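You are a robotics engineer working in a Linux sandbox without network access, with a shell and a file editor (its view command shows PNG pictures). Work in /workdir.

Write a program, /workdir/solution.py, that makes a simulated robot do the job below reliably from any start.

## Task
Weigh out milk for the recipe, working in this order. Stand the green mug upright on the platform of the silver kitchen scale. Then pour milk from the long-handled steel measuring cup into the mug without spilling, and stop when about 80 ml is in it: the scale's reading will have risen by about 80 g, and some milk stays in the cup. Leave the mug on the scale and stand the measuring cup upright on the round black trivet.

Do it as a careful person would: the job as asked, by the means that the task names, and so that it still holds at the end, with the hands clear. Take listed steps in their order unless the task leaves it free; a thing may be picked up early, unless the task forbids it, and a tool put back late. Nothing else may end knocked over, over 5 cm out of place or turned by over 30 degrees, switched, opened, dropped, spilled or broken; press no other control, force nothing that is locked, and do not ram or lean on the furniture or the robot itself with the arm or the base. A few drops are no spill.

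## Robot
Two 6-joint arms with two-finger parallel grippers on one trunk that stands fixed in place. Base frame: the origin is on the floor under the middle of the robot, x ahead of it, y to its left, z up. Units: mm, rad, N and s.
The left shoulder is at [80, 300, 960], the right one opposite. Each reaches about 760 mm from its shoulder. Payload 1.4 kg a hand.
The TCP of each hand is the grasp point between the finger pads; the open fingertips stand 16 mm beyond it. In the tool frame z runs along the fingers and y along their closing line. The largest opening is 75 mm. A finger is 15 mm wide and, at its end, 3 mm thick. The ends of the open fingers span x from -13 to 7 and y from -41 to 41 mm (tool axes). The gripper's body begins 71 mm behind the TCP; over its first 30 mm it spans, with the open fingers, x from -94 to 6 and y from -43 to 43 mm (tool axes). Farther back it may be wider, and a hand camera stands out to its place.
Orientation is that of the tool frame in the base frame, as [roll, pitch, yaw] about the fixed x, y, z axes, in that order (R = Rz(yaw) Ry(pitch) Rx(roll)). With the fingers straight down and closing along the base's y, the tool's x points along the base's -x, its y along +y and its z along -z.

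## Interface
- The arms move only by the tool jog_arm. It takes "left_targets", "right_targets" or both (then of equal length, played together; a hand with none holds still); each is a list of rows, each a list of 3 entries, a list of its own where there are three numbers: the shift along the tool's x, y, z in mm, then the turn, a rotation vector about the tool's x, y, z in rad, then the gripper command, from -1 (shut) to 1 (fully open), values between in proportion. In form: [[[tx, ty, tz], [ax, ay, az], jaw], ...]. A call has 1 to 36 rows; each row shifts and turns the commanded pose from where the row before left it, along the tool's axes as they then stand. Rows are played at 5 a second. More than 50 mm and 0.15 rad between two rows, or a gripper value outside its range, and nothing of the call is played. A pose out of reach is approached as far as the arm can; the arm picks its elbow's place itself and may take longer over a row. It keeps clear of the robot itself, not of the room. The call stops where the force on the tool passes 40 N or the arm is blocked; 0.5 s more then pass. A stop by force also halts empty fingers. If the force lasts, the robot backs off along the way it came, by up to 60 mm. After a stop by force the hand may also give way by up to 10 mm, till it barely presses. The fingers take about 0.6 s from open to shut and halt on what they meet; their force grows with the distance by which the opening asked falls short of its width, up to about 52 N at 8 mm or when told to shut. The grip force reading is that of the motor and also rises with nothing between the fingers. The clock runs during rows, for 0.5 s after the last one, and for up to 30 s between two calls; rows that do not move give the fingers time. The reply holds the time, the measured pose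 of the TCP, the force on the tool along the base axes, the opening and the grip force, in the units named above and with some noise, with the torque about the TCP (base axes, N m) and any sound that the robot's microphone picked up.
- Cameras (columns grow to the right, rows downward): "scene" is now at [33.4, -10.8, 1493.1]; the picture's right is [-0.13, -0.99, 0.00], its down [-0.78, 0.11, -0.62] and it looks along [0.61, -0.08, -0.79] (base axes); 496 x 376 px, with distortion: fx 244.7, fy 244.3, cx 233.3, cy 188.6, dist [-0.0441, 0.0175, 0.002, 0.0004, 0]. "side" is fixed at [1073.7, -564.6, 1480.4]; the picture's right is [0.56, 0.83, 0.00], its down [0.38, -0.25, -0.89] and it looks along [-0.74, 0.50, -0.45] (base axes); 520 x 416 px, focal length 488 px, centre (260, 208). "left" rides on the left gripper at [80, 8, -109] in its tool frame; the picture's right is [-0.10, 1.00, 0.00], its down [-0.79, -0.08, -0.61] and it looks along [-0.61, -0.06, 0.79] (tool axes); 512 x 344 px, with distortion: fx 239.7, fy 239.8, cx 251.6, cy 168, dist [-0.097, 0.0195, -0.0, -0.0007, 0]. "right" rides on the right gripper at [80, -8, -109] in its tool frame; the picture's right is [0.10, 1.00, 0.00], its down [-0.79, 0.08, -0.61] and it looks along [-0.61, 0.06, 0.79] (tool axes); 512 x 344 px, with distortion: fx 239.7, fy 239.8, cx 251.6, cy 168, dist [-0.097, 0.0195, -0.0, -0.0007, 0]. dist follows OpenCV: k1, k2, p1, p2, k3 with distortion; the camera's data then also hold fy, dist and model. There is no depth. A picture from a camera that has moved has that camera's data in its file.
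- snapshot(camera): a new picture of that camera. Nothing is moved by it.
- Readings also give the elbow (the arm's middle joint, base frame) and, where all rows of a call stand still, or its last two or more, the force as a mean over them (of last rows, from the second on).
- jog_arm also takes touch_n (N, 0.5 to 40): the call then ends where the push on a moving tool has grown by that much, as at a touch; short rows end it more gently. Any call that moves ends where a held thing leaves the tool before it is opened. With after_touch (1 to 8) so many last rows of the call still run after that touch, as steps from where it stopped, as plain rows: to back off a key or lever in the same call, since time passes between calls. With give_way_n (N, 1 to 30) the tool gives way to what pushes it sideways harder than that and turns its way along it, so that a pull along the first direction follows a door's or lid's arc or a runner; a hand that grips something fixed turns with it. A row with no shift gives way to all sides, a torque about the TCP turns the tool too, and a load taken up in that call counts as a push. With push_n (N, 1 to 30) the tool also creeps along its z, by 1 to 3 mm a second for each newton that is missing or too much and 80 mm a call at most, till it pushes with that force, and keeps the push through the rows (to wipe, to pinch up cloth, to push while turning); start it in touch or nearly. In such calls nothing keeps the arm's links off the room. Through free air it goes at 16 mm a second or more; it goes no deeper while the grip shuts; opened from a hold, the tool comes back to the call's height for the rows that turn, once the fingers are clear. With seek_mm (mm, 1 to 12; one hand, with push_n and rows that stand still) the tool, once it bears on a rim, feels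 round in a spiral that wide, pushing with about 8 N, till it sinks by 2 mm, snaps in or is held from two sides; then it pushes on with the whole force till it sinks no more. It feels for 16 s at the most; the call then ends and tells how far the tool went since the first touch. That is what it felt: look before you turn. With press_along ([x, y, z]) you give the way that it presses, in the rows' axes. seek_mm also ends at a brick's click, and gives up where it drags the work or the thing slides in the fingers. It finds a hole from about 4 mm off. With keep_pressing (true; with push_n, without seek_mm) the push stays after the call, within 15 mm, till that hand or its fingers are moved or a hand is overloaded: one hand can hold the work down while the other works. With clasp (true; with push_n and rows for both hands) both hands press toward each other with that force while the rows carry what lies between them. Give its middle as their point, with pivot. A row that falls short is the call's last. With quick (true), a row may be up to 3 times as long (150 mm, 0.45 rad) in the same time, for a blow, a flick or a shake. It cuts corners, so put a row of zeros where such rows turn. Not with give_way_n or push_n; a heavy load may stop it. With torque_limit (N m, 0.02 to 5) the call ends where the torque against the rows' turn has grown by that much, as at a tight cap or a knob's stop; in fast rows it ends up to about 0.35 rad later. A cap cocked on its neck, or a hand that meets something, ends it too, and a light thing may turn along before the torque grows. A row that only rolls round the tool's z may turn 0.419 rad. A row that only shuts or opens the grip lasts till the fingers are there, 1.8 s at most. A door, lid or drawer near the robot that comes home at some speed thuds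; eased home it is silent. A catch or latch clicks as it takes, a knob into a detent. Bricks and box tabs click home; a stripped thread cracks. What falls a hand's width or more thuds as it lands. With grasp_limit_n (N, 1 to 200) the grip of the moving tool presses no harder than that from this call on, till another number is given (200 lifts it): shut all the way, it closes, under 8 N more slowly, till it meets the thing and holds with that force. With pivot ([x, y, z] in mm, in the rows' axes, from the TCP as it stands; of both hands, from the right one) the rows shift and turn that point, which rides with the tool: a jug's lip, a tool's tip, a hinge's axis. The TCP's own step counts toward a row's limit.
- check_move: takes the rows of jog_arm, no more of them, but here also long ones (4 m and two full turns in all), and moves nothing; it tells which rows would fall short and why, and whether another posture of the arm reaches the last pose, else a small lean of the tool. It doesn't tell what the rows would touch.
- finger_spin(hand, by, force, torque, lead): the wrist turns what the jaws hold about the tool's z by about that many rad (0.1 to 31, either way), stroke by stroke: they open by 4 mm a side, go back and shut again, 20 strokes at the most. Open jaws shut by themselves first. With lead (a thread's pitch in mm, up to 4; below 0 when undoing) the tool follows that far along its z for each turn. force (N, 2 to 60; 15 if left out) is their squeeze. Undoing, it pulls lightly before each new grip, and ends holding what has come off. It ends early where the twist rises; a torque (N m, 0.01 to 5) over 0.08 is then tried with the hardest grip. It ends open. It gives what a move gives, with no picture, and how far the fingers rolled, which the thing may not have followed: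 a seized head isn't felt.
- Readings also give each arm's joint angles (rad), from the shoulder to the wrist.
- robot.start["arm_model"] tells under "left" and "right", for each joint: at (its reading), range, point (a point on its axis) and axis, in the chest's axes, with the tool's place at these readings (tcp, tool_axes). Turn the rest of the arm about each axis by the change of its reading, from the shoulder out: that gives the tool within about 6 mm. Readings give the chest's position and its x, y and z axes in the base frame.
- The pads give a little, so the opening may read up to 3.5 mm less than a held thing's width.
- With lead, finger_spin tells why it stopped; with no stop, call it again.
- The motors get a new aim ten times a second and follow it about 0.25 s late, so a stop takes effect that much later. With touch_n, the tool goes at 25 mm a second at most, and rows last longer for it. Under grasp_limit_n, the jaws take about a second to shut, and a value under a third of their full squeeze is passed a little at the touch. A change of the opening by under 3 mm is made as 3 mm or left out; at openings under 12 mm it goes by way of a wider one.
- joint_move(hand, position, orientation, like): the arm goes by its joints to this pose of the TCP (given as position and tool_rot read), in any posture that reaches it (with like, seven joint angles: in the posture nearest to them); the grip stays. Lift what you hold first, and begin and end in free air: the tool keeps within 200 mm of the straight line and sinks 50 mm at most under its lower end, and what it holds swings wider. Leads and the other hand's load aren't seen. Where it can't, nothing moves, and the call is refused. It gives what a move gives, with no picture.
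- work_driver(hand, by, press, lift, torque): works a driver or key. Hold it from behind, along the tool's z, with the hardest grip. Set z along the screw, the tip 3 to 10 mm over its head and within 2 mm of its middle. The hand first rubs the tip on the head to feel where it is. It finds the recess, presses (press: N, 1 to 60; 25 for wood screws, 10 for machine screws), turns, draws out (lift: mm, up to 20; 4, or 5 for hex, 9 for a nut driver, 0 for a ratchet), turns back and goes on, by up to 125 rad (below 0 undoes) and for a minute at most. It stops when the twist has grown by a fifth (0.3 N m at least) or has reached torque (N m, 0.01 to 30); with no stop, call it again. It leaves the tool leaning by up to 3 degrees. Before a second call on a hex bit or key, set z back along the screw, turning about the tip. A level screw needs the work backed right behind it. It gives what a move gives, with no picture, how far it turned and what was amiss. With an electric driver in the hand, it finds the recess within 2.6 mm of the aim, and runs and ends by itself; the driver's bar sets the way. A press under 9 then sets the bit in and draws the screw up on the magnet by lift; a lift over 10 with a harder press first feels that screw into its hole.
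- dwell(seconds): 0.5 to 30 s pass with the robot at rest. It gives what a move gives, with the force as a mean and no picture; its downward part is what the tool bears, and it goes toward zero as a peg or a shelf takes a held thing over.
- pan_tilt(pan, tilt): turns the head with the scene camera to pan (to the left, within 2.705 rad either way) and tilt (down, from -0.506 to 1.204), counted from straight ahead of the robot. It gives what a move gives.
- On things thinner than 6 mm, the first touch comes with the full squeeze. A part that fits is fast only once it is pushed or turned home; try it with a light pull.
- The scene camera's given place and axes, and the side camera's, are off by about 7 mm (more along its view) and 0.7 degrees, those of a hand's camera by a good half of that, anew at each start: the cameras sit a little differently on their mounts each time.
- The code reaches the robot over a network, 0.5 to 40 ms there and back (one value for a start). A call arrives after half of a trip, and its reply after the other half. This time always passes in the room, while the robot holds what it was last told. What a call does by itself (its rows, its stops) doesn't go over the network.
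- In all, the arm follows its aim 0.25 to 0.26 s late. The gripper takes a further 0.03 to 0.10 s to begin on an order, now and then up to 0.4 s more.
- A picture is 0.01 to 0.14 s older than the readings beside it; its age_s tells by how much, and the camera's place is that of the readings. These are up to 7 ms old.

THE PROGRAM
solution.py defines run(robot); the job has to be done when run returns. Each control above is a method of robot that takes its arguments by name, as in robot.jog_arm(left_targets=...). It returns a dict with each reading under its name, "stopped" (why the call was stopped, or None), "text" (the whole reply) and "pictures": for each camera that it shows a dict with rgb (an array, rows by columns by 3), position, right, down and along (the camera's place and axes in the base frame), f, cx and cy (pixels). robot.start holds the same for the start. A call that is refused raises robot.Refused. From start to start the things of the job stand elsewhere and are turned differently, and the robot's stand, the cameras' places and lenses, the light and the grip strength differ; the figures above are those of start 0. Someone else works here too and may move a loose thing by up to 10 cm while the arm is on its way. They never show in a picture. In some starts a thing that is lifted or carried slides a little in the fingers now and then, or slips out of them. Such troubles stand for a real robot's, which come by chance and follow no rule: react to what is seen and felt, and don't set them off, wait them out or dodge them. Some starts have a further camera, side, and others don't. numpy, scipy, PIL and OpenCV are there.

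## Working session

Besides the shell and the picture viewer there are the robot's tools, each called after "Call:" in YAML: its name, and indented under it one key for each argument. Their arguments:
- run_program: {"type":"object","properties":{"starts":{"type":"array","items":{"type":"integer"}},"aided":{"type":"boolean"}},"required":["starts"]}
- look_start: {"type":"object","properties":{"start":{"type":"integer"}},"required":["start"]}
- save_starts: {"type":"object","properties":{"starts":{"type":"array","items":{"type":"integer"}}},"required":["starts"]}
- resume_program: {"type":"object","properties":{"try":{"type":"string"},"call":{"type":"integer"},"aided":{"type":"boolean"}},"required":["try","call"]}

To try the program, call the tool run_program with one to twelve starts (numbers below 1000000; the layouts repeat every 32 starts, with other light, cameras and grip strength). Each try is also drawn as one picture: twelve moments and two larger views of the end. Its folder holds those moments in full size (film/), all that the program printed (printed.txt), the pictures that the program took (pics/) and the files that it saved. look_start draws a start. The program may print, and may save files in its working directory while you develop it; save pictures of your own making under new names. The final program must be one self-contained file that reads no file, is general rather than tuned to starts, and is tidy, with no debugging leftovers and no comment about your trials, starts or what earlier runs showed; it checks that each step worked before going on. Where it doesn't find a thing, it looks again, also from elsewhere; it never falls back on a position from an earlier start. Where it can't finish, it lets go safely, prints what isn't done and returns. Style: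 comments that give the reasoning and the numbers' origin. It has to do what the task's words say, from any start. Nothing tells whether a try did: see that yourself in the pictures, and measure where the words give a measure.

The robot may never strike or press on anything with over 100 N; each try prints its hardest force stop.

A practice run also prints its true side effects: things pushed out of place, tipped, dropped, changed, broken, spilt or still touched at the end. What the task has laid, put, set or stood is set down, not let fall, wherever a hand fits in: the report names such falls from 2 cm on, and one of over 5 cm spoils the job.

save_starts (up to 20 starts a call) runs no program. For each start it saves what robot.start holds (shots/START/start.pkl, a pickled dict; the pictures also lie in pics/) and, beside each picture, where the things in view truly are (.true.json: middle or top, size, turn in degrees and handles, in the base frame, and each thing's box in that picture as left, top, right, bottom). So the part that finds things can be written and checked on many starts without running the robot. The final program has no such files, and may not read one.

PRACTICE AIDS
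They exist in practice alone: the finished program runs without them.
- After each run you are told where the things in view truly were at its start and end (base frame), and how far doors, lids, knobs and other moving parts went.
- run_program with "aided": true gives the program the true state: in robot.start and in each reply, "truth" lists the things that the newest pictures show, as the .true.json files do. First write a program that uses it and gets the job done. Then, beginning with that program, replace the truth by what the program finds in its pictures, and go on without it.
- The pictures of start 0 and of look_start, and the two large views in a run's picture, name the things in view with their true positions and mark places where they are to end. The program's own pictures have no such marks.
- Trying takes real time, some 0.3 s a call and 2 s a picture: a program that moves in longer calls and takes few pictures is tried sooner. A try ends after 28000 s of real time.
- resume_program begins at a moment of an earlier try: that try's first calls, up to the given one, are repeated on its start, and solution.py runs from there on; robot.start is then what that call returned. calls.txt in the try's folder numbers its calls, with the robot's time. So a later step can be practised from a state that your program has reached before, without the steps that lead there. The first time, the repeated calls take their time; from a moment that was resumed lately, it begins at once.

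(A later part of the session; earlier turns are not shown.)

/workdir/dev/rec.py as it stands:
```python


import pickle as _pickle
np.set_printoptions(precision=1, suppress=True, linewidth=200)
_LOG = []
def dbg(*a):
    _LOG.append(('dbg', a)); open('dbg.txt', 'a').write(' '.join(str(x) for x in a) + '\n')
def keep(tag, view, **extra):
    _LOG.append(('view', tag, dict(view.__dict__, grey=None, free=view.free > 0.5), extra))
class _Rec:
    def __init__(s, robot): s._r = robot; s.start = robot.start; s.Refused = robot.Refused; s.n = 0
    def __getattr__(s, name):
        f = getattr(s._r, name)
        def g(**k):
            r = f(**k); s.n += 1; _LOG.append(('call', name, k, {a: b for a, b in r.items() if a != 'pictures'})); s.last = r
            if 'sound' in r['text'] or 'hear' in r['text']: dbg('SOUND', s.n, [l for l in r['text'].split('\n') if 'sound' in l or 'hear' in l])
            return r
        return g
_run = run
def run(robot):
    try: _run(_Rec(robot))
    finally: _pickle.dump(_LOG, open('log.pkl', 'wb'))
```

```bash
cd /workdir && cat build.sh && wc -l src/*.py dev/*.py && cat src/p1_geom.py
```

```text
#!/bin/sh
# usage: build.sh main.py [nodev]
cat src/p1_geom.py src/p2_arm.py src/p3_find.py "$1" > solution.py
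[ -z "$2" ] && cat dev/rec.py >> solution.py
python3 -m py_compile solution.py
   70 src/exp1.py
  128 src/exp2.py
    9 src/exp3.py
  241 src/p1_geom.py
  193 src/p2_arm.py
  170 src/p3_find.py
  275 src/p4_job.py
   72 dev/base.py
   83 dev/base2.py
   36 dev/dbg.py
   48 dev/kin.py
   14 dev/lib.py
   13 dev/mont.py
   22 dev/rec.py
   11 dev/summ.py
    7 dev/t1.py
   10 dev/t10.py
   15 dev/t11.py
    6 dev/t12.py
    6 dev/t13.py
   19 dev/t2.py
    8 dev/t3.py
   19 dev/t4.py
   32 dev/t5.py
   10 dev/t6.py
   16 dev/t7.py
   16 dev/t8.py
   54 dev/t9.py
    9 dev/tile.py
   74 dev/vis0.py
 1686 total
import itertools

import cv2
import numpy as np
from scipy.optimize import least_squares, minimize
from scipy.spatial.transform import Rotation

UP = np.array([0.0, 0.0, 1.0])


def turn(vector):
    return Rotation.from_rotvec(vector).as_matrix()


def turn_of(matrix):
    return Rotation.from_matrix(matrix).as_rotvec()


def unit(vectors):
    return vectors / (np.linalg.norm(vectors, axis=-1, keepdims=True) + 1e-12)


def heading(degrees):
    a = np.radians(degrees)
    return np.stack([np.cos(a), np.sin(a), np.zeros_like(a)], -1)


def bearing(vector):
    return float(np.degrees(np.arctan2(vector[1], vector[0])))


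def wrap(degrees):
    return (degrees + 180.0) % 360.0 - 180.0


def at_height(point, z):
    return np.array([point[0], point[1], z], float)


def apart(a, b):
    return float(np.hypot(a[0] - b[0], a[1] - b[1]))


def tool(yaw, tilt, roll):
    """Tool axes: the fingers lean by `tilt` from straight down toward the bearing `yaw`, then roll."""
    yaw, tilt, roll = np.radians([yaw, tilt, roll])
    return turn(UP * yaw) @ turn([0, -tilt, 0]) @ np.diag([-1.0, 1.0, -1.0]) @ turn(UP * roll)


def grid(*axes):
    return np.stack(np.meshgrid(*axes, indexing="ij"), -1).reshape(-1, len(axes))


def span(half, step):
    n = int(round(half / step))
    return np.arange(-n, n + 1) * float(step)


class View:
    """One picture with its camera."""

    def __init__(self, picture):
        self.rgb = np.asarray(picture["rgb"])
        self.grey = cv2.cvtColor(self.rgb, cv2.COLOR_RGB2GRAY).astype(np.float32)
        self.free = np.ones(self.grey.shape, np.float32)
        self.place = np.array(picture["position"], float)
        axes = np.array([picture["right"], picture["down"], picture["along"]], float).T
        self.axes = Rotation.from_matrix(axes).as_matrix()
        self.focal = np.array([picture["f"], picture.get("fy", picture["f"])], float)
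        self.middle = np.array([picture["cx"], picture["cy"]], float)
        self.dist = np.array(picture.get("dist", np.zeros(5)), float)

    def project(self, points):
        local = (points - self.place) @ self.axes
        depth = np.maximum(local[..., 2], 1e-3)
        x, y = local[..., 0] / depth, local[..., 1] / depth
        k1, k2, p1, p2, k3 = self.dist
        r2 = np.minimum(x * x + y * y, 3.0)
        gain = 1 + r2 * (k1 + r2 * (k2 + r2 * k3))
        x, y = np.clip(x, -9, 9), np.clip(y, -9, 9)
        u = x * gain + 2 * p1 * x * y + p2 * (r2 + 2 * x * x)
        v = y * gain + 2 * p2 * x * y + p1 * (r2 + 2 * y * y)
        return np.stack([u, v], -1) * self.focal + self.middle

    def rays(self, pixels):
        (fx, fy), (cx, cy) = self.focal, self.middle
        matrix = np.array([[fx, 0, cx], [0, fy, cy], [0, 0, 1]])
        flat = cv2.undistortPoints(np.array(pixels, float).reshape(-1, 1, 2), matrix, self.dist)[:, 0]
        rays = np.c_[flat, np.ones(len(flat))] @ self.axes.T
        return rays / np.linalg.norm(rays, axis=1, keepdims=True)

    def on_level(self, pixels, z):
        rays = self.rays(pixels)
        return self.place + rays * ((z - self.place[2]) / rays[:, 2:])

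    def swing(self, rotation, about):
        self.place = about + rotation @ (self.place - about)
        self.axes = rotation @ self.axes

    def hide(self, points, margin):
        hull = cv2.convexHull(np.int32(self.project(points)))
        cv2.fillConvexPoly(self.free, hull, 0.0)
        cv2.polylines(self.free, [hull], True, 0.0, 2 * margin)


def sample(image, pixels):
    """The image's values at these pixels, of any array shape; zero outside it."""
    flat = np.float32(pixels).reshape(-1, 2)
    count = len(flat)
    flat = np.pad(flat, ((0, -count % 1024), (0, 0))).reshape(-1, 1024, 2)
    values = cv2.remap(image, flat, None, cv2.INTER_LINEAR)
    return values.reshape(-1, *image.shape[2:])[:count].reshape(pixels.shape[:-1] + image.shape[2:])


FIN = np.array([[5, 16, 3], [-7, 16, 3], [-23, -9, 8], [-43, -28, 15], [-94, -47, 23], [-94, -62, 23],
                [10, -62, 23], [10, -47, 23]], float)
RAIL = grid([-94.0, 6.0], [-44.0, 44.0], [-83.0, -62.0])


def gripper_parts(gap):
    parts = [RAIL]
    for side in (-1, 1):
        inner = np.c_[FIN[:, 0], np.full(len(FIN), side * gap / 2), FIN[:, 1]]
        parts.append(np.vstack([inner, inner + np.outer(FIN[:, 2], [0, side, 0])]))
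    return parts


def line_segments(view):
    """Straight edges in the picture: the normal of each one's plane of sight, its middle ray and its length."""
    big = cv2.resize(np.uint8(view.grey), None, fx=2, fy=2, interpolation=cv2.INTER_CUBIC)
    found = cv2.createLineSegmentDetector(cv2.LSD_REFINE_STD, 0.6).detect(big)[0]
    ends = np.zeros((0, 2, 2)) if found is None else found.reshape(-1, 2, 2) / 2 - 0.25
    length = np.linalg.norm(ends[:, 0] - ends[:, 1], axis=1)
    keep = length > 9
    if keep.sum() < 20:
        return None
    ends, length = ends[keep], length[keep]
    keep = sample(view.free, ends.mean(1)) > 0.5
    a, b = view.rays(ends[keep, 0]), view.rays(ends[keep, 1])
    normal, middle = np.cross(a, b), a + b
    return (normal / np.linalg.norm(normal, axis=1, keepdims=True),
            middle / np.linalg.norm(middle, axis=1, keepdims=True), length[keep])


def square_up(view, room, guess):
    """The small turn of the camera that makes the room's edges run along its three axes."""
    segments = line_segments(view)
    if segments is None:
        return None
    normal, middle, length = segments

    def skew(turns):
        axes = np.swapaxes(turn(turns), -1, -2) @ room
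        return (normal @ axes) / np.sqrt(np.maximum(1 - (middle @ axes) ** 2, 0.02))

    turns = guess + np.radians(grid(*[span(8, 1)] * 3))
    votes = np.exp(-0.5 * (np.abs(skew(turns)).min(-1) / 0.02) ** 2) @ np.minimum(length, 40)
    best = turns[votes.argmax()]
    sigma = np.hypot(0.25 / length, 0.002)
    rows = np.arange(len(length))
    for gate in (6, 4, 3):
        error = np.abs(skew(best))
        axis = error.argmin(1)
        used = (error[rows, axis] < gate * sigma + 0.005) & (np.sort(error, 1)[:, 1] > 0.05)
        fit = least_squares(lambda w: np.r_[(skew(w)[rows, axis] / sigma)[used], (w - guess) / 0.05], best,
                            loss="cauchy")
        best = fit.x
    spread = np.sqrt(np.linalg.eigvalsh(np.linalg.inv(fit.jac.T @ fit.jac)).max())
    return best, spread, int(used.sum())


def ring(radius, count=72):
    return radius * heading(np.arange(count) * 360.0 / count)


def slopes(image, blur):
    smooth = cv2.GaussianBlur(image, (0, 0), blur)
    return np.dstack([cv2.Sobel(smooth, cv2.CV_32F, 1, 0), cv2.Sobel(smooth, cv2.CV_32F, 0, 1)]) / 8


def climb(score, start, step):
    start = np.array(start, float)
    simplex = np.vstack([start, start + np.diag(np.broadcast_to(step, start.shape))])
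    best = minimize(lambda x: -score(x), start, method="Nelder-Mead",
                    options=dict(initial_simplex=simplex, xatol=0.1, fatol=1e-3))
    return best.x, -best.fun


class Outline:
    """Edges of a thing, as points about its reference point with the edge's direction and its outward side."""

    def __init__(self, image, points, outward, along=None, either=False):
        self.image, self.points, self.either = np.float32(image), points, either
        self.outward = np.broadcast_to(outward, points.shape)
        self.along = np.cross(UP, self.outward) if along is None else np.broadcast_to(along, points.shape)

    def scorer(self, view, near, blur):
        """A function that counts, for each place of the thing, the points with an edge and the points in sight."""
        gradient = slopes(self.image, blur) * blur
        pixels = view.project(near + self.points)
        normal = (view.project(near + self.points + unit(self.along)) - pixels)[:, ::-1] * [1, -1]
        side = np.sum(normal * (view.project(near + self.points + unit(self.outward)) - pixels), 1, keepdims=True)
        normal = unit(normal) * np.sign(side)

        def count(points):
            at = view.project(points)
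            fall, seen = -np.sum(sample(gradient, at) * normal, -1), sample(view.free, at)
            return np.sum(np.tanh(np.abs(fall) if self.either else fall) * seen, -1), seen.sum(-1)
        return count


def fit_outlines(view, outlines, guess, reach, rise, step=3.0, blurs=(3.0, 2.0, 1.0), hinges=()):
    """Slide the outlines by up to `reach` sideways and `rise` in height, and turn them a little about the base
    axes listed in `hinges`, to where the picture has these edges. Gives the place, the turn and the share found."""
    every = np.vstack([outline.points for outline in outlines])
    centre = every.mean(0)

    def scorer(near, blur):
        counts = [outline.scorer(view, near, blur) for outline in outlines]

        def score(places, rotation=np.eye(3)):
            found, seen = np.sum([count(places[..., None, :] + centre + (outline.points - centre) @ rotation.T)
                                  for count, outline in zip(counts, outlines)], 0)
            return found / np.maximum(seen, 0.6 * len(every))
        return score

    places = guess + grid(span(reach, step), span(reach, step), span(rise, step))
    coarse = scorer(guess, blurs[0])
    scores = np.concatenate([coarse(part) for part in np.array_split(places, len(places) // 2000 + 1)])
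    # Turns are counted in hundredths of a radian, which move an outline about as much as a millimetre does.
    state = np.r_[places[scores.argmax()], np.zeros(3)]
    free = np.r_[True, True, rise > 0, np.isin(range(3), hinges)]
    for blur in blurs[1:]:
        score = scorer(state[:3], blur)

        def trial(values):
            state[free] = values
            return score(state[:3], turn(state[3:] / 100)) - 1e-4 * state[3:] @ state[3:]
        state[free], quality = climb(trial, state[free], 2.0)
    rotation = turn(state[3:] / 100)
    return state[:3] + centre - rotation @ centre, rotation, quality
```

```bash
cd /workdir && cat src/p2_arm.py
```

```text
class Trouble(Exception):
    """A step that could not be done."""


class Arm:
    """One arm, steered in its true pose: its readings plus the errors that its camera has shown."""

    REAL = [0, 1, 3, 4, 5, 6]
    FRICTION = np.radians([0.15, 0.45, 0.45, 0.4, 0.2, 0.3])
    SAG = np.radians([0.0, 0.1, 0.0, -0.1, 0.0, 0.0])
    STIFFNESS = 1000 * np.array([80.0, 80.0, 80.0, 40.0, 10.0, 10.0])
    DOUBT = np.r_[np.radians([1.0, 1.0, 1.5, 2.0, 2.0, 2.0]), 6.0, 6.0, 6.0] ** 2
    LEVER = 200.0

    def __init__(self, robot, name):
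        self.robot, self.name = robot, name
        model, chest = robot.start["arm_model"][name], np.array(robot.start["chest position"], float)
        self.at, self.limits, axes, points = (np.array(model[key], float)[self.REAL]
                                              for key in ("at", "range", "axis", "point"))
        self.axes, self.points = axes / np.linalg.norm(axes, axis=1, keepdims=True), points + chest
        self.cross = np.cross(np.eye(3), self.axes[:, None])
        self.tip = chest + model["tcp"], Rotation.from_matrix(np.transpose(model["tool_axes"])).as_matrix()
        self.error = np.zeros(9)
        self.jaw = 1.0
        self.load = 0.0, np.zeros(3)
        self.read(robot.start)
        self.give_in()

    def read(self, reply):
        self.joints = np.array(reply[self.name + "_joint angles"], float)[self.REAL]
        self.gap = reply[self.name + "_finger_gap"]
        self.force = np.array(reply[self.name + "_ft_force"], float)

    def give_in(self):
        self.goal, self.lead = self.joints.copy(), -self.bend(self.joints)
        self.told = self.chain(self.joints)[:2]

    def chain(self, joints):
        """Place, axes and Jacobian of the tool for these joint angles."""
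        rotation, shift, axes, points = np.eye(3), np.zeros(3), [], []
        for angle, axis, point, cross in zip(joints - self.at, self.axes, self.points, self.cross):
            axes.append(rotation @ axis)
            points.append(rotation @ point + shift)
            rotation = rotation @ (np.eye(3) + np.sin(angle) * cross + (1 - np.cos(angle)) * cross @ cross)
            shift = points[-1] - rotation @ point
        place = rotation @ self.tip[0] + shift
        return place, rotation @ self.tip[1], np.c_[np.cross(axes, place - points), self.LEVER * np.array(axes)].T

    def bend(self, joints):
        """How far beyond these joint angles the springy joints have to be told to go, to bear the load."""
        weight, centre = self.load
        _, axes, jacobian = self.chain(joints)
        wrench = np.r_[weight * UP, np.cross(axes @ centre, weight * UP) / self.LEVER]
        return self.SAG + wrench @ jacobian / self.STIFFNESS

    def pose(self, joints=None):
        place, axes, _ = self.chain((self.joints if joints is None else joints) + self.error[:6])
        return place + self.error[6:], axes

    def natural(self, point):
        """The bearing of a point from the shoulder."""
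        return bearing(point - self.points[0])

    def solve(self, place, axes, seed=None, margin=0.03):
        """Joint readings that bring the tool to this true pose, or None."""
        if seed is None:
            seed = [np.radians(self.natural(place)) * self.axes[0, 2], 0.3, 1.6, 0.3, 1.57, 0.0]
        joints = np.array(seed, float)
        low, high = self.limits[:, 0] + margin, self.limits[:, 1] - margin
        # Short of a straight elbow the arm keeps its stiffness along its length.
        low[2] = 0.4
        for _ in range(40):
            now, now_axes, jacobian = self.chain(joints + self.error[:6])
            miss = np.r_[place - now - self.error[6:], self.LEVER * turn_of(axes @ now_axes.T)]
            if np.linalg.norm(miss) < 0.1:
                return joints
            step = np.linalg.solve(jacobian.T @ jacobian + 25 * np.eye(6), jacobian.T @ miss)
            joints = np.clip(joints + step * min(1.0, 0.5 / np.abs(step).max()), low, high)
        return None

    def send(self, commands, gap=None, **options):
        jaws = np.linspace(self.jaw, self.jaw if gap is None else gap / 37.5 - 1, len(commands) + 1)[1:]
        rows = []
        for joints, jaw in zip(commands, jaws):
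            place, axes = self.told
            self.told = self.chain(np.clip(joints + self.bend(joints), *(self.limits + [0.005, -0.005]).T))[:2]
            self.jaw = float(jaw)
            rows.append([(axes.T @ (self.told[0] - place)).tolist(), turn_of(axes.T @ self.told[1]).tolist(), self.jaw])
        for first in range(0, len(rows), 36):
            reply = self.robot.jog_arm(**{self.name + "_targets": rows[first:first + 36]}, **options)
            self.read(reply)
            if reply["stopped"] or "out of reach" in reply["text"]:
                self.give_in()
                raise Stopped("the %s arm was stopped: %s" % (self.name, reply["stopped"] or "out of reach"))

    def follow(self, path, **options):
        commands, mark = [], self.joints.copy()
        for joints in path:
            moving = np.abs(joints - mark) > 0.004
            self.lead = np.where(moving, self.FRICTION * np.sign(joints - mark), self.lead)
            mark = np.where(moving, joints, mark)
            commands.append(joints + self.lead)
        self.goal = path[-1]
        self.send(commands, **options)

    def trace(self, poses, **options):
        path = [self.goal]
        for place, axes in poses:
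            path.append(self.solve(place, axes, path[-1], margin=0.0))
            if path[-1] is None:
                raise Trouble("the %s arm cannot reach %s" % (self.name, np.round(place)))
        self.follow(path[1:], **options)

    def line(self, place, axes=None, pace=20.0, pivot=np.zeros(3), least=1, **options):
        """Straight to a pose, easing in and out; `pace` is the longest step in mm a row."""
        start, start_axes = self.pose(self.goal)
        axes = start_axes if axes is None else axes
        twist = turn_of(axes @ start_axes.T)
        a, b = start + start_axes @ pivot, place + axes @ pivot
        poses = []
        for part in eased(max(np.linalg.norm(place - start), 300 * np.linalg.norm(twist)) / pace, least):
            now = turn(twist * part) @ start_axes
            poses.append((a + (b - a) * part - now @ pivot, now))
        self.trace(poses, **options)

    def shift(self, vector, **options):
        self.line(self.pose(self.goal)[0] + vector, **options)

    def swing(self, place, axes, **options):
        """To a pose through free air, each joint at an even pace."""
        end = self.solve(place, axes)
        if end is None:
            raise Trouble("the %s arm cannot reach %s" % (self.name, np.round(place)))
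        change = end - self.goal
        speeds = [self.chain(self.goal + change * part)[2] @ change for part in np.linspace(0, 1, 7)]
        rows = max(max(np.linalg.norm(v[:3]) / 32, np.linalg.norm(v[3:]) / self.LEVER / 0.11) for v in speeds)
        self.follow([self.goal + change * part for part in eased(rows)], **options)

    def settle(self, within=2.0, tries=5):
        for _ in range(tries):
            miss = self.goal - self.joints
            off = self.chain(self.joints)[2] @ miss
            if np.linalg.norm(off[:3]) < within and np.linalg.norm(off[3:]) < 1.5 * within:
                break
            way = np.where(np.abs(miss) > 0.0015, np.sign(miss), 0.0)
            further = way * np.maximum(way * self.lead + 0.6 * np.abs(miss), 0.5 * self.FRICTION)
            self.lead = np.clip(np.where(way == 0, self.lead, further), -0.03, 0.03)
            self.send([self.goal + self.lead])

    def grip(self, gap, rows=1, **options):
        self.send([self.goal + self.lead] * rows, gap, **options)

    def learn(self, twist=np.zeros(3), shift=None):
        """Take in that the tool truly lies turned and shifted by so much from where it was thought to be."""
        jacobian = np.c_[self.chain(self.joints + self.error[:6])[2], np.eye(6, 3)]
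        miss = np.r_[np.zeros(3) if shift is None else shift, self.LEVER * twist]
        if shift is None:
            jacobian, miss = jacobian[3:], miss[3:]
        gain = self.DOUBT[:, None] * jacobian.T
        self.error += gain @ np.linalg.solve(jacobian @ gain + 0.05 * np.eye(len(miss)), miss)

    def mount(self, picture):
        view = View(picture)
        (read, read_axes, _), (place, axes) = self.chain(self.joints), self.pose()
        view.swing(axes @ read_axes.T, read)
        view.place += place - read
        for part in gripper_parts(self.gap):
            view.hide(place + part @ axes.T, 8)
        return view

    def look(self, square=True, avoid=()):
        picture = self.robot.snapshot(camera=self.name)["pictures"][self.name]
        if square:
            view = self.mount(picture)
            for points in avoid:
                view.hide(points, 10)
            fit = square_up(view, np.eye(3), np.zeros(3))
            dbg(" sq", self.name[0], None if fit is None else "%s %.2f %d" % (np.degrees(fit[0]), np.degrees(fit[1]), fit[2]))
            if fit is not None and fit[1] < 0.01:
                self.learn(twist=fit[0])
        return self.mount(picture)


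class Stopped(Trouble):
    """A move that ended early."""


def eased(steps, least=1):
    """Fractions of a move along a half cosine, whose fastest step is 1/steps of the way."""
    count = max(least, int(np.ceil(np.pi / 2 * steps)))
    return (1 - np.cos(np.pi * np.arange(1, count + 1) / count)) / 2
```

```bash
cd /workdir && cat src/p3_find.py
```

```text
COUNTER = 900.0
MUG_RADIUS, MUG_HEIGHT = 39.0, 95.0
CUP_RADIUS, CUP_HEIGHT = 38.5, 51.0
SCALE_HALF, SCALE_TOP = np.array([110.0, 85.0]), 918.0


def shade(view):
    return np.sqrt(view.grey) / 0.6


def greenness(view):
    colours = view.rgb / np.median(view.rgb[::4, ::4] / (view.grey[::4, ::4, None] + 1.0), (0, 1))
    red, green, blue = np.moveaxis(np.float32(colours), -1, 0)
    return (green - (red + blue) / 2) * 110 / np.median(view.grey)


def fit_mug(view, base, reach, rise, lean=np.eye(3), loose=False):
    """The middle of the mug's base, by the edges of its green wall and white mouth; if `loose`, also its lean."""
    green, light = greenness(view) / 5, shade(view)
    for _ in range(2):
        eye = (view.place - base) @ lean
        edge = np.degrees(np.arccos(min(0.95, MUG_RADIUS / np.hypot(*eye[:2]))))
        near, far, sides = (heading(bearing(eye) + angles) @ lean.T for angles in (
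            np.linspace(-0.8, 0.8, 20) * edge, np.linspace(100, 260, 20), np.repeat([-edge, edge], 16)))
        up = lean @ UP
        levels = np.tile(np.linspace(10, MUG_HEIGHT - 6, 16), 2)[:, None] * up
        outlines = [Outline(green, MUG_RADIUS * sides + levels, sides, up),
                    Outline(green, (MUG_RADIUS - 1) * near + MUG_HEIGHT * up, up, np.cross(up, near)),
                    Outline(green, (MUG_RADIUS - 2) * near, -up, np.cross(up, near))]
        if eye[2] > MUG_HEIGHT + 15:
            outlines.append(Outline(light, (MUG_RADIUS - 1) * far + MUG_HEIGHT * up, far, np.cross(up, far)))
        base, more, quality = fit_outlines(view, outlines, base, reach, rise, step=max(2.0, max(reach, rise) / 10),
                                           hinges=(0, 1) if loose else ())
        lean, reach, rise = more @ lean, min(reach, 4), min(rise, 4)
    return base, lean, quality


def fit_cup(view, guess, reach, rise):
    circle = ring(CUP_RADIUS)
    return fit_outlines(view, [Outline(shade(view), circle + CUP_HEIGHT * UP, circle)], guess, reach, rise)


def rounded_box(half, radius, step=7.0):
    points, outward = [], []
    for side in range(4):
        normal, along = heading(90.0 * side), heading(90.0 * side + 90)
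        out, wide = half[side % 2], half[1 - side % 2] - radius
        for normals, places in ((np.tile(normal, (len(span(wide, step)), 1)), span(wide, step)),
                                (heading(90.0 * side + np.array([22.0, 45.0, 68.0])), np.full(3, wide))):
            points.append((out - radius) * normal + places[:, None] * along + radius * normals)
            outward.append(normals)
    return np.vstack(points), np.vstack(outward)


TRIVET_RADIUS, TRIVET_TOP = 90.0, 918.0
BEARINGS = np.arange(-180.0, 180.0, 5)
WORKTOP = grid(np.arange(300.0, 830.0, 6), np.arange(-650.0, 560.0, 6), [COUNTER])


def mean_over(view, image, places, spots):
    """For each place, the image's mean over these spots about it; unseen spots count as the image's median."""
    at = view.project(places[:, None] + spots)
    seen = sample(view.free, at)
    return np.mean(sample(np.float32(image), at) * seen + np.median(image) * (1 - seen), -1)


def quality_of(fit):
    return fit[-1]


def peaks(places, scores, count=4, spacing=50.0):
    found = []
    for _ in range(count):
        found.append(places[scores.argmax()])
        scores = np.where(np.linalg.norm(places - found[-1], axis=1) < spacing, -np.inf, scores)
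    return found


def find_mug(view, places=WORKTOP):
    green = np.clip(greenness(view) / 20, 0, 1)
    toward = unit((view.place - places) * [1, 1, 0])
    frames = np.stack([toward, np.cross(UP, toward), np.broadcast_to(UP, toward.shape)], 1)
    levels = np.array([20.0, 50.0, 80.0])[:, None, None] * UP
    wall = (MUG_RADIUS * heading(span(50, 25)) + levels).reshape(-1, 3)
    around = np.vstack([(ring(54, 4)[1::2] + levels).reshape(-1, 3), ring(20, 4) + MUG_HEIGHT * UP, [[56, 0, 0]]])
    scores = mean_over(view, green, places, wall @ frames) - mean_over(view, green, places, around @ frames)
    return max((fit_mug(view, place, 10, 0) for place in peaks(places, scores, 2)), key=quality_of)


def mug_handle(view, base):
    """For each of BEARINGS, how much green outside the mug's wall a handle that points there would cover."""
    green = np.clip(greenness(view) / 15, 0, 1) - 0.35
    body = np.zeros(green.shape, np.float32)
    hull = cv2.convexHull(np.int32(view.project(mug_points(base, 2.0)).round()))
    cv2.fillConvexPoly(body, hull, 1.0)
    arc = np.radians(span(75, 10))
    loops = base + heading(BEARINGS)[:, None] * (38 + 34 * np.cos(arc))[:, None] + (52 + 30 * np.sin(arc))[:, None] * UP
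    return sample(green * (1 - body) * view.free, view.project(loops)).sum(1)


def mug_points(base, margin=0.0):
    circle = ring(MUG_RADIUS + margin, 24)
    return base + np.vstack([circle - margin * UP, circle + (MUG_HEIGHT + margin) * UP])


def find_trivet(view, places=WORKTOP):
    light = np.log(view.grey + 10)
    top = (TRIVET_TOP - COUNTER) * UP
    inside = np.max([mean_over(view, light, places, part + top) for part in ring(70, 20).reshape(4, 5, 3)], 0)
    around = np.array([mean_over(view, light, places, part) for part in ring(108, 24).reshape(6, 4, 3)])
    scores = np.sort(around, 0)[1:4].mean(0) - inside
    circle = ring(TRIVET_RADIUS)
    outline = Outline(-shade(view), circle + top * np.where(circle[:, :1] > 0, 0.9, 0.4), circle)
    fits = [fit_outlines(view, [outline], place, 15, 0, blurs=(2.0, 1.2)) for place in peaks(places, scores, 4, 90)]
    place, _, quality = max(fits, key=quality_of)
    return place + top, quality


def find_cup(view, places=WORKTOP):
    light = np.log(view.grey + 30)
    top = CUP_HEIGHT * UP
    inside = np.vstack([ring(10, 3), ring(24, 9)]) + top
    scores = mean_over(view, light, places, inside) - mean_over(view, light, places, ring(50, 16) + top)
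    return max((fit_cup(view, place, 9, 0) for place in peaks(places, scores)), key=quality_of)


def fit_scale(view, middle, yaw, reach, rise):
    points, outward = (part @ turn(UP * np.radians(yaw)).T for part in rounded_box(SCALE_HALF, 16))
    outline = Outline(shade(view) * 1.5, points, outward, either=True)
    middle, more, quality = fit_outlines(view, [outline], middle, reach, rise, blurs=(2.0, 1.5, 1.0), hinges=(2,))
    return middle, yaw + bearing(more[:, 0]), quality


DISPLAY, DISPLAY_HALF = np.array([-87.0, 0.0, 0.0]), np.array([12.0, 30.0])


def display_tint(view, middles, yaw=0.0):
    """How much greener the display's place is than the steel beside it."""
    green, axes = np.clip(greenness(view), -20, 20), turn(UP * np.radians(yaw)).T
    inside = grid([-7.0, 0.0, 7.0], [-25.0, -21.0, 21.0, 25.0], [0.0])
    beside = np.vstack([grid([22.0, 40.0], span(60, 20), [0.0]), grid([-6.0, 6.0], [-74.0, 45.0, 65.0], [0.0])])
    return (mean_over(view, green, middles, (DISPLAY + inside) @ axes)
            - mean_over(view, green, middles, (DISPLAY + beside) @ axes))


def find_scale(view, places=WORKTOP):
    light = np.log(view.grey + 10)
    grain = np.abs(cv2.GaussianBlur(light, (0, 0), 0.7) - cv2.medianBlur(light, 5))
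    grain = np.log(cv2.GaussianBlur(grain, (0, 0), 1.5) + 0.003)
    places = places + (SCALE_TOP - COUNTER) * UP
    inside = grid(np.linspace(-55, 90, 5), span(64, 32), [0.0])
    around = np.array([mean_over(view, grain, places, side)
                       for side in np.array_split(rounded_box(SCALE_HALF + 8, 16, 30.0)[0], 4)])
    scores = np.sort(around, 0)[:2].mean(0) - mean_over(view, grain, places, inside)
    scores += np.clip(display_tint(view, places), 0, 10) / 20
    middle, yaw, quality = fit_scale(view, places[scores.argmax()], 0.0, 15, 0)
    return middle, yaw, quality * np.clip(display_tint(view, middle[None], yaw)[0] / 5, 0, 1)


def cup_handle(view, base):
    """The bearing of the cup's handle: the spoke at the rim's height that stands out most from both its sides."""
    yaws = np.arange(-180.0, 180.0, 1.5)
    spokes = base + CUP_HEIGHT * UP + heading(yaws)[:, None] * np.arange(48.0, 122.0, 4)[:, None]
    left, middle, right = (sample(shade(view), view.project(spokes + side * heading(yaws + 90)[:, None]))
                           for side in (14, 0, -14))
    ridge = np.maximum(np.minimum(middle - left, middle - right), np.minimum(left - middle, right - middle))
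    scores = np.tanh(ridge / 2).mean(1)
    return yaws[scores.argmax()], scores.max()
```

```bash
cd /workdir && cat src/p4_job.py && cat dev/rec.py dev/lib.py
```

```text
NO_LOAD = 0.0, np.zeros(3)
GRIP_REACH, GRIP_SKEW = 74.0, 55.0
PLATFORM, PLATFORM_HALF = np.array([18.0, 0.0, 0.0]), np.array([70.0, 73.0])


class Lost(Trouble):
    """A thing is not where it was last seen."""


def wall_grip(base, yaw, tilt, side):
    lean = np.radians(tilt)
    depth = np.interp(tilt, [30, 70], [18, 9])
    half = ((depth + 7 * np.sin(lean)) * np.tan(lean) + 7 * np.cos(lean) + 17) / 2
    out = (np.sqrt(35 ** 2 - half ** 2) + MUG_RADIUS) / 2
    place = base + (MUG_HEIGHT - depth) * UP + (half - 17) * heading(yaw) + side * out * heading(yaw + 90)
    return place, tool(yaw, tilt, 0)


def handle_grip(base, handle):
    return base + (CUP_HEIGHT - 1) * UP + GRIP_REACH * heading(handle), tool(handle + GRIP_SKEW, 90, 90)


class Job:
    def __init__(self, robot):
        self.robot = robot
        self.left, self.right = Arm(robot, "left"), Arm(robot, "right")

    def park(self, arm):
        side = 1 if arm is self.left else -1
        arm.swing(np.array([280, 420 * side, 1150.0]), tool(15 * side, 40, 0))

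    def unfold(self):
        for arm in (self.left, self.right):
            height = arm.pose()[0][2]
            if height < 1000:
                arm.shift([-30, 0, 0])
                arm.shift((1030 - height) * UP)
            self.park(arm)

    def overviews(self):
        for pan, tilt in ((0.0, 0.8), (0.3, 0.7), (-0.3, 0.7), (0.0, 0.95)):
            self.robot.pan_tilt(pan=pan, tilt=tilt)
            view = View(self.robot.snapshot(camera="scene")["pictures"]["scene"])
            fit = square_up(view, np.eye(3), np.zeros(3))
            if fit is not None and np.linalg.norm(fit[0]) < 0.04:
                view.swing(turn(fit[0]), view.place)
            keep("scene", view)
            yield view

    def survey(self):
        for view in self.overviews():
            self.mug, mug_quality = find_mug(view)
            self.mug_handle = mug_handle(view, self.mug)
            self.scale, self.scale_yaw, scale_quality = find_scale(view)
            self.trivet, trivet_quality = find_trivet(view)
            view.hide(mug_points(self.mug), 2)
            self.cup, cup_quality = find_cup(view)
            self.cup_handle = cup_handle(view, self.cup)[0]
            dbg("survey", self.mug, self.scale, self.cup, self.cup_handle, self.trivet, "q %.2f %.2f %.2f %.2f" % (mug_quality, scale_quality, cup_quality, trivet_quality))
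            if min(mug_quality, scale_quality, trivet_quality) > 0.55 and cup_quality > 0.85:
                return
        raise Trouble("the mug, the scale, the cup and the trivet are not all in sight")

    def on_scale(self, offset):
        return self.scale + turn(UP * np.radians(self.scale_yaw)) @ offset

    def sight(self, arm, fit, base, reach, anchor=False):
        view = arm.look(avoid=[self.trivet + ring(TRIVET_RADIUS + 10)])
        found, quality = fit(view, base, reach, reach)
        keep(fit.__name__, view, found=found, base=base)
        dbg(fit.__name__, arm.name[0], found - base, "%.2f" % quality)
        if quality < 0.55:
            raise Lost("not found")
        arm.learn(shift=base - found if anchor else (base[2] - found[2]) * UP)
        self.last = view, found
        return base if anchor else at_height(found, base[2])

    def plan_mug(self, arm, handle, spot):
        def least_tilt(base, yaw):
            return next((tilt for tilt in range(40, 72, 3)
                         if arm.solve(*wall_grip(base + 40 * UP + 8 * heading(yaw), yaw, tilt, 0)) is not None), 99)

        place, axes = handle_grip(self.cup, self.cup_handle)
        fin = np.array([[-7, 0, 16], [-23, 0, -9], [-43, 0, -28], [-68, 0, -40], [-94, 0, -47], [-94, 0, -75]])
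        busy = np.vstack([place + fin @ axes.T, self.cup + np.outer([105, 126], heading(self.cup_handle))])
        takes = {yaw: least_tilt(self.mug + 18 * UP, yaw) for yaw in arm.natural(self.mug) + span(45, 15)}
        puts = {yaw: least_tilt(spot, yaw) for yaw in arm.natural(spot) + span(30, 15)}

        def cost(pair):
            take, put = pair
            room = min(apart(spot + 77 * heading(handle + put - take), point) for point in busy)
            swerve = abs(take - arm.natural(self.mug)) + abs(put - arm.natural(spot))
            return max(takes[take], puts[put]) + 0.1 * swerve + max(0, 40 - room)

        take, put = min(itertools.product(takes, puts), key=cost)
        dbg("plan", arm.name, "handle %.0f take %.0f put %.0f final %.0f" % (handle, take, put, wrap(handle + put - take)), takes[take], puts[put], cost((take, put)))
        return take, put, max(takes[take], puts[put]), -1 if wrap(handle - take) > 0 else 1

    def move_mug(self):
        spot = self.on_scale(PLATFORM + [5, -15, 0])
        arm = min((self.left, self.right), key=lambda a: max(apart(a.points[0], p) for p in (self.mug, spot)))
        yaw = arm.natural(self.mug)
        place = self.mug - 110 * heading(yaw) + 170 * UP
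        tilt = next((t for t in range(25, 70, 5) if arm.solve(place, tool(yaw, t, 0)) is not None), 70)
        arm.swing(place, tool(yaw, tilt, 0), gap=56)
        try:
            self.mug = self.sight(arm, fit_mug, self.mug, 35, anchor=True)
            handle = BEARINGS[np.argmax(self.mug_handle + mug_handle(*self.last))]
            take, put, tilt, side = self.plan_mug(arm, handle, spot)
            for back, up in ((65, 12), (8, 32)):
                place, axes = wall_grip(self.mug, take, tilt, side)
                arm.line(place - back * axes[:, 2] + up * UP, axes, pace=15)
                self.mug = self.sight(arm, fit_mug, self.mug, 12)
        except Lost:
            arm.shift(30 * UP - 60 * heading(yaw))
            self.park(arm)
            raise
        place, axes = wall_grip(self.mug, take, tilt, side)
        arm.line(place + 30 * UP - 5 * heading(take), pace=6)
        arm.settle()
        arm.line(place, axes, pace=6)
        arm.settle()
        dbg("at mug", arm.pose()[0] - place)
        arm.grip(0, rows=5)
        arm.load = 3.0, axes.T @ (self.mug + 50 * UP - place)
        dbg("gap", arm.gap)
        arm.shift(42 * UP, pace=10)
        dbg("lifted", arm.gap, arm.pose()[0] - place)
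        keep("lift", arm.look(False))
        place, axes = wall_grip(spot, put, tilt, side)
        arm.line(place + 24 * UP, axes, pace=15)
        arm.settle(3)
        dbg("hover", arm.gap, arm.pose()[0] - place)
        keep("hover", arm.look(False), scale=self.scale)
        arm.line(place - 2 * UP, axes, pace=5)
        dbg("low", arm.pose()[0] - place)
        arm.load = NO_LOAD
        arm.shift(-4 * UP, pace=4)
        dbg("down", arm.pose()[0] - place)
        arm.line(arm.pose()[0])
        arm.grip(50, rows=4)
        arm.line(place + 35 * UP - 5 * heading(put), pace=8)
        arm.shift(10 * UP - 60 * axes[:, 2])
        self.mug = self.sight(arm, fit_mug, spot, 20)
        arm.shift(20 * UP - 80 * heading(put))
        if arm is self.left:
            self.park(arm)

    def watch(self):
        arm = self.right
        if self.robot.start["pictures"]["scene"]["f"] > 240:
            place, axes = self.on_scale(np.array([-162.0, -79, 44])), tool(self.scale_yaw + 40, 50, 105)
        else:
            place, axes = self.on_scale(np.array([-76.0, -104, 56])), tool(self.scale_yaw + 80, 60, 105)
        arm.swing(place + [-20, -30, 70], axes, gap=0)
        for k in range(2):
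            view = arm.look()
            view.hide(mug_points(self.mug, 12), 2)
            found, yaw, quality = fit_scale(view, self.scale, self.scale_yaw, 21, 21)
            keep("scale", view, found=found)
            dbg("scale", found - self.scale, "%.1f %.2f" % (yaw, quality))
            arm.learn(shift=self.scale - found)
            if k == 0:
                arm.line(place, axes)
        view = arm.look(False)
        found, quality = fit_mug(view, self.mug, 15, 0)
        dbg("mug R", found - self.mug, found - self.scale, "%.2f" % quality)

    def take_cup(self):
        arm = self.left
        yaw = arm.natural(self.mug) - 25
        axes = tool(yaw, 70, 90)
        arm.swing(self.mug + 175 * UP - 75 * heading(yaw) - 10 * axes[:, 0], axes, gap=36)
        self.sight(arm, fit_mug, self.mug, 35, anchor=True)
        self.at_mug = arm.error.copy()
        yaw = self.cup_handle + GRIP_SKEW
        for back, up, pitch, aside, reach in ((70, 85, 30, 25, 30), (60, 45, 20, 15, 12), (55, 20, 12, 8, 9)):
            place, axes = handle_grip(self.cup, self.cup_handle)
            arm.line(place - back * axes[:, 2] + up * UP + aside * axes[:, 0], tool(yaw, 90 - pitch, 90))
            self.cup = self.sight(arm, fit_cup, self.cup, reach)
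        place, axes = handle_grip(self.cup, self.cup_handle)
        lean = turn(np.radians(3) * axes[:, 2]) @ tool(yaw, 82, 90)
        arm.line(place - 48 * axes[:, 2] + 3 * UP, lean, pace=6)
        arm.settle(1.5)
        keep("before", arm.look(False), base=self.cup)
        arm.line(place + 3 * UP, lean, pace=6)
        dbg("at cup", arm.pose()[0] - place)
        arm.settle(1.5)
        dbg("at cup", arm.pose()[0] - place)
        keep("at", arm.look(False), base=self.cup)
        arm.grip(14, rows=4)
        self.held = axes.T @ (self.cup + CUP_HEIGHT * UP - place)
        arm.load = 1.0, self.held - [0, 30, 0]
        arm.line(place + 12 * UP, axes, least=8, pace=6, gap=0)
        dbg("shut", arm.gap, arm.pose()[0] - place)
        keep("shut", arm.look(False))
        arm.load = 2.5, arm.load[1]
        arm.line(place + 60 * UP, axes, pace=8)
        dbg("lift", arm.gap, arm.pose()[0] - place, np.degrees(turn_of(arm.pose()[1] @ axes.T)))
        keep("lift", arm.look())

    def tip(self, angle, **options):
        arm = self.left
        yaw = arm.natural(self.mug) - 35
        level, way = tool(yaw, 90, 90), heading(yaw + 110)
        self.lip = self.held + CUP_RADIUS * level.T @ way
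        axes = turn(np.cross(UP, way) * np.radians(angle)) @ level
        height = MUG_HEIGHT + np.interp(angle, [0, 10, 18, 45, 65], [90, 72, 62, 52, 42])
        return self.mug + 8 * way + height * UP - axes @ self.lip, axes

    def pour(self):
        arm = self.left
        arm.error = self.at_mug
        place, axes = self.tip(0)
        arm.line(at_height(arm.pose(arm.goal)[0], place[2]), tool(self.cup_handle + GRIP_SKEW, 90, 90), pace=12)
        arm.line(place, axes, pace=12)
        keep("over", arm.look())
        arm.line(place, axes, pace=6)
        arm.settle(3)
        self.robot.snapshot(camera="scene")
        for angle in range(9, 52, 3):
            arm.line(*self.tip(angle), pace=6, pivot=self.lip)
            place, axes = arm.pose()
            dbg("pour", angle, "%.1f" % np.degrees(np.arccos(axes[2, 1])), place + axes @ self.lip - self.mug, self.robot.last["clock"])
            keep("lcd", self.right.look(False), angle=angle, scale=self.scale, yaw=self.scale_yaw)
            if angle in (36,):
                self.robot.snapshot(camera="scene")
                self.robot.snapshot(camera="left")
        for angle in (30, 10, 0):
            arm.line(*self.tip(angle), pace=12, pivot=self.lip)
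        keep("lcd", self.right.look(False), angle=0, scale=self.scale, yaw=self.scale_yaw)
        arm.load = 1.7, arm.load[1]

    def put_cup(self):
        arm = self.left
        axes = tool(arm.natural(self.trivet) - 10, 90, 90)
        place = self.trivet + CUP_HEIGHT * UP - axes @ self.held
        arm.line(at_height(place, arm.pose()[0][2]), axes, pace=15)
        keep("trivetR", self.right.look(False))
        arm.line(place + 35 * UP, axes, pace=12)
        keep("trivet", arm.look(avoid=[self.trivet + ring(TRIVET_RADIUS + 10)]))
        keep("trivetR", self.right.look(False))
        self.robot.snapshot(camera="scene")
        arm.line(place + 15 * UP, axes)
        arm.settle(3)
        for k in range(6):
            arm.shift(-5 * UP, pace=4)
            dbg("down", "%.1f" % (arm.pose(arm.goal)[0] - place)[2], arm.pose()[0] - place)
        arm.load = NO_LOAD
        arm.line(arm.pose()[0] + 2 * UP)
        arm.grip(26, rows=5)
        keep("open", arm.look(False))
        arm.shift(-55 * axes[:, 2] - 8 * axes[:, 0], pace=8)
        arm.shift(120 * UP)
        self.park(arm)
        self.right.shift([-30, -40, 100])
        self.park(self.right)


def run(robot):
    job = Job(robot)
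    job.unfold()
    for _ in range(3):
        job.survey()
        try:
            job.move_mug()
            break
        except Lost:
            pass
    job.watch()
    job.take_cup()
    job.pour()
    job.put_cup()


import pickle as _pickle
np.set_printoptions(precision=1, suppress=True, linewidth=200)
_LOG = []
def dbg(*a):
    _LOG.append(('dbg', a)); open('dbg.txt', 'a').write(' '.join(str(x) for x in a) + '\n')
def keep(tag, view, **extra):
    _LOG.append(('view', tag, dict(view.__dict__, grey=None, free=view.free > 0.5), extra))
class _Rec:
    def __init__(s, robot): s._r = robot; s.start = robot.start; s.Refused = robot.Refused; s.n = 0
    def __getattr__(s, name):
        f = getattr(s._r, name)
        def g(**k):
            r = f(**k); s.n += 1; _LOG.append(('call', name, k, {a: b for a, b in r.items() if a != 'pictures'})); s.last = r
            if 'sound' in r['text'] or 'hear' in r['text']: dbg('SOUND', s.n, [l for l in r['text'].split('\n') if 'sound' in l or 'hear' in l])
            return r
        return g
_run = run
def run(robot):
    try: _run(_Rec(robot))
    finally: _pickle.dump(_LOG, open('log.pkl', 'wb'))
for f in ('src/p1_geom.py','src/p2_arm.py','src/p3_find.py','dev/dbg.py'): exec(open('/workdir/'+f).read())
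def dbg(*a): pass
def views(run,tag=None):
    out=[]
    for e in pickle.load(open(f'/workdir/runs/{run}/log.pkl','rb')):
        if e[0]=='view' and (tag is None or e[1] in tag.split()):
            v=View.__new__(View); v.__dict__.update(e[2]); v.free=np.float32(v.free); v.grey=cv2.cvtColor(v.rgb,cv2.COLOR_RGB2GRAY).astype(np.float32); v.tag=e[1]; v.x=e[3]; out.append(v)
    return out
def cam_axes(name):
    s=1 if name=='left' else -1
    return Rotation.from_matrix(np.array([[-.1*s,1,0],[-.79,-.08*s,-.61],[-.61,-.06*s,.79]]).T).as_matrix(),np.array([80,8*s,-109.])
def tool_of(v,name):
    a,p=cam_axes(name); R=v.axes@a.T; return v.place-R@p,R
DEBUG=True
```

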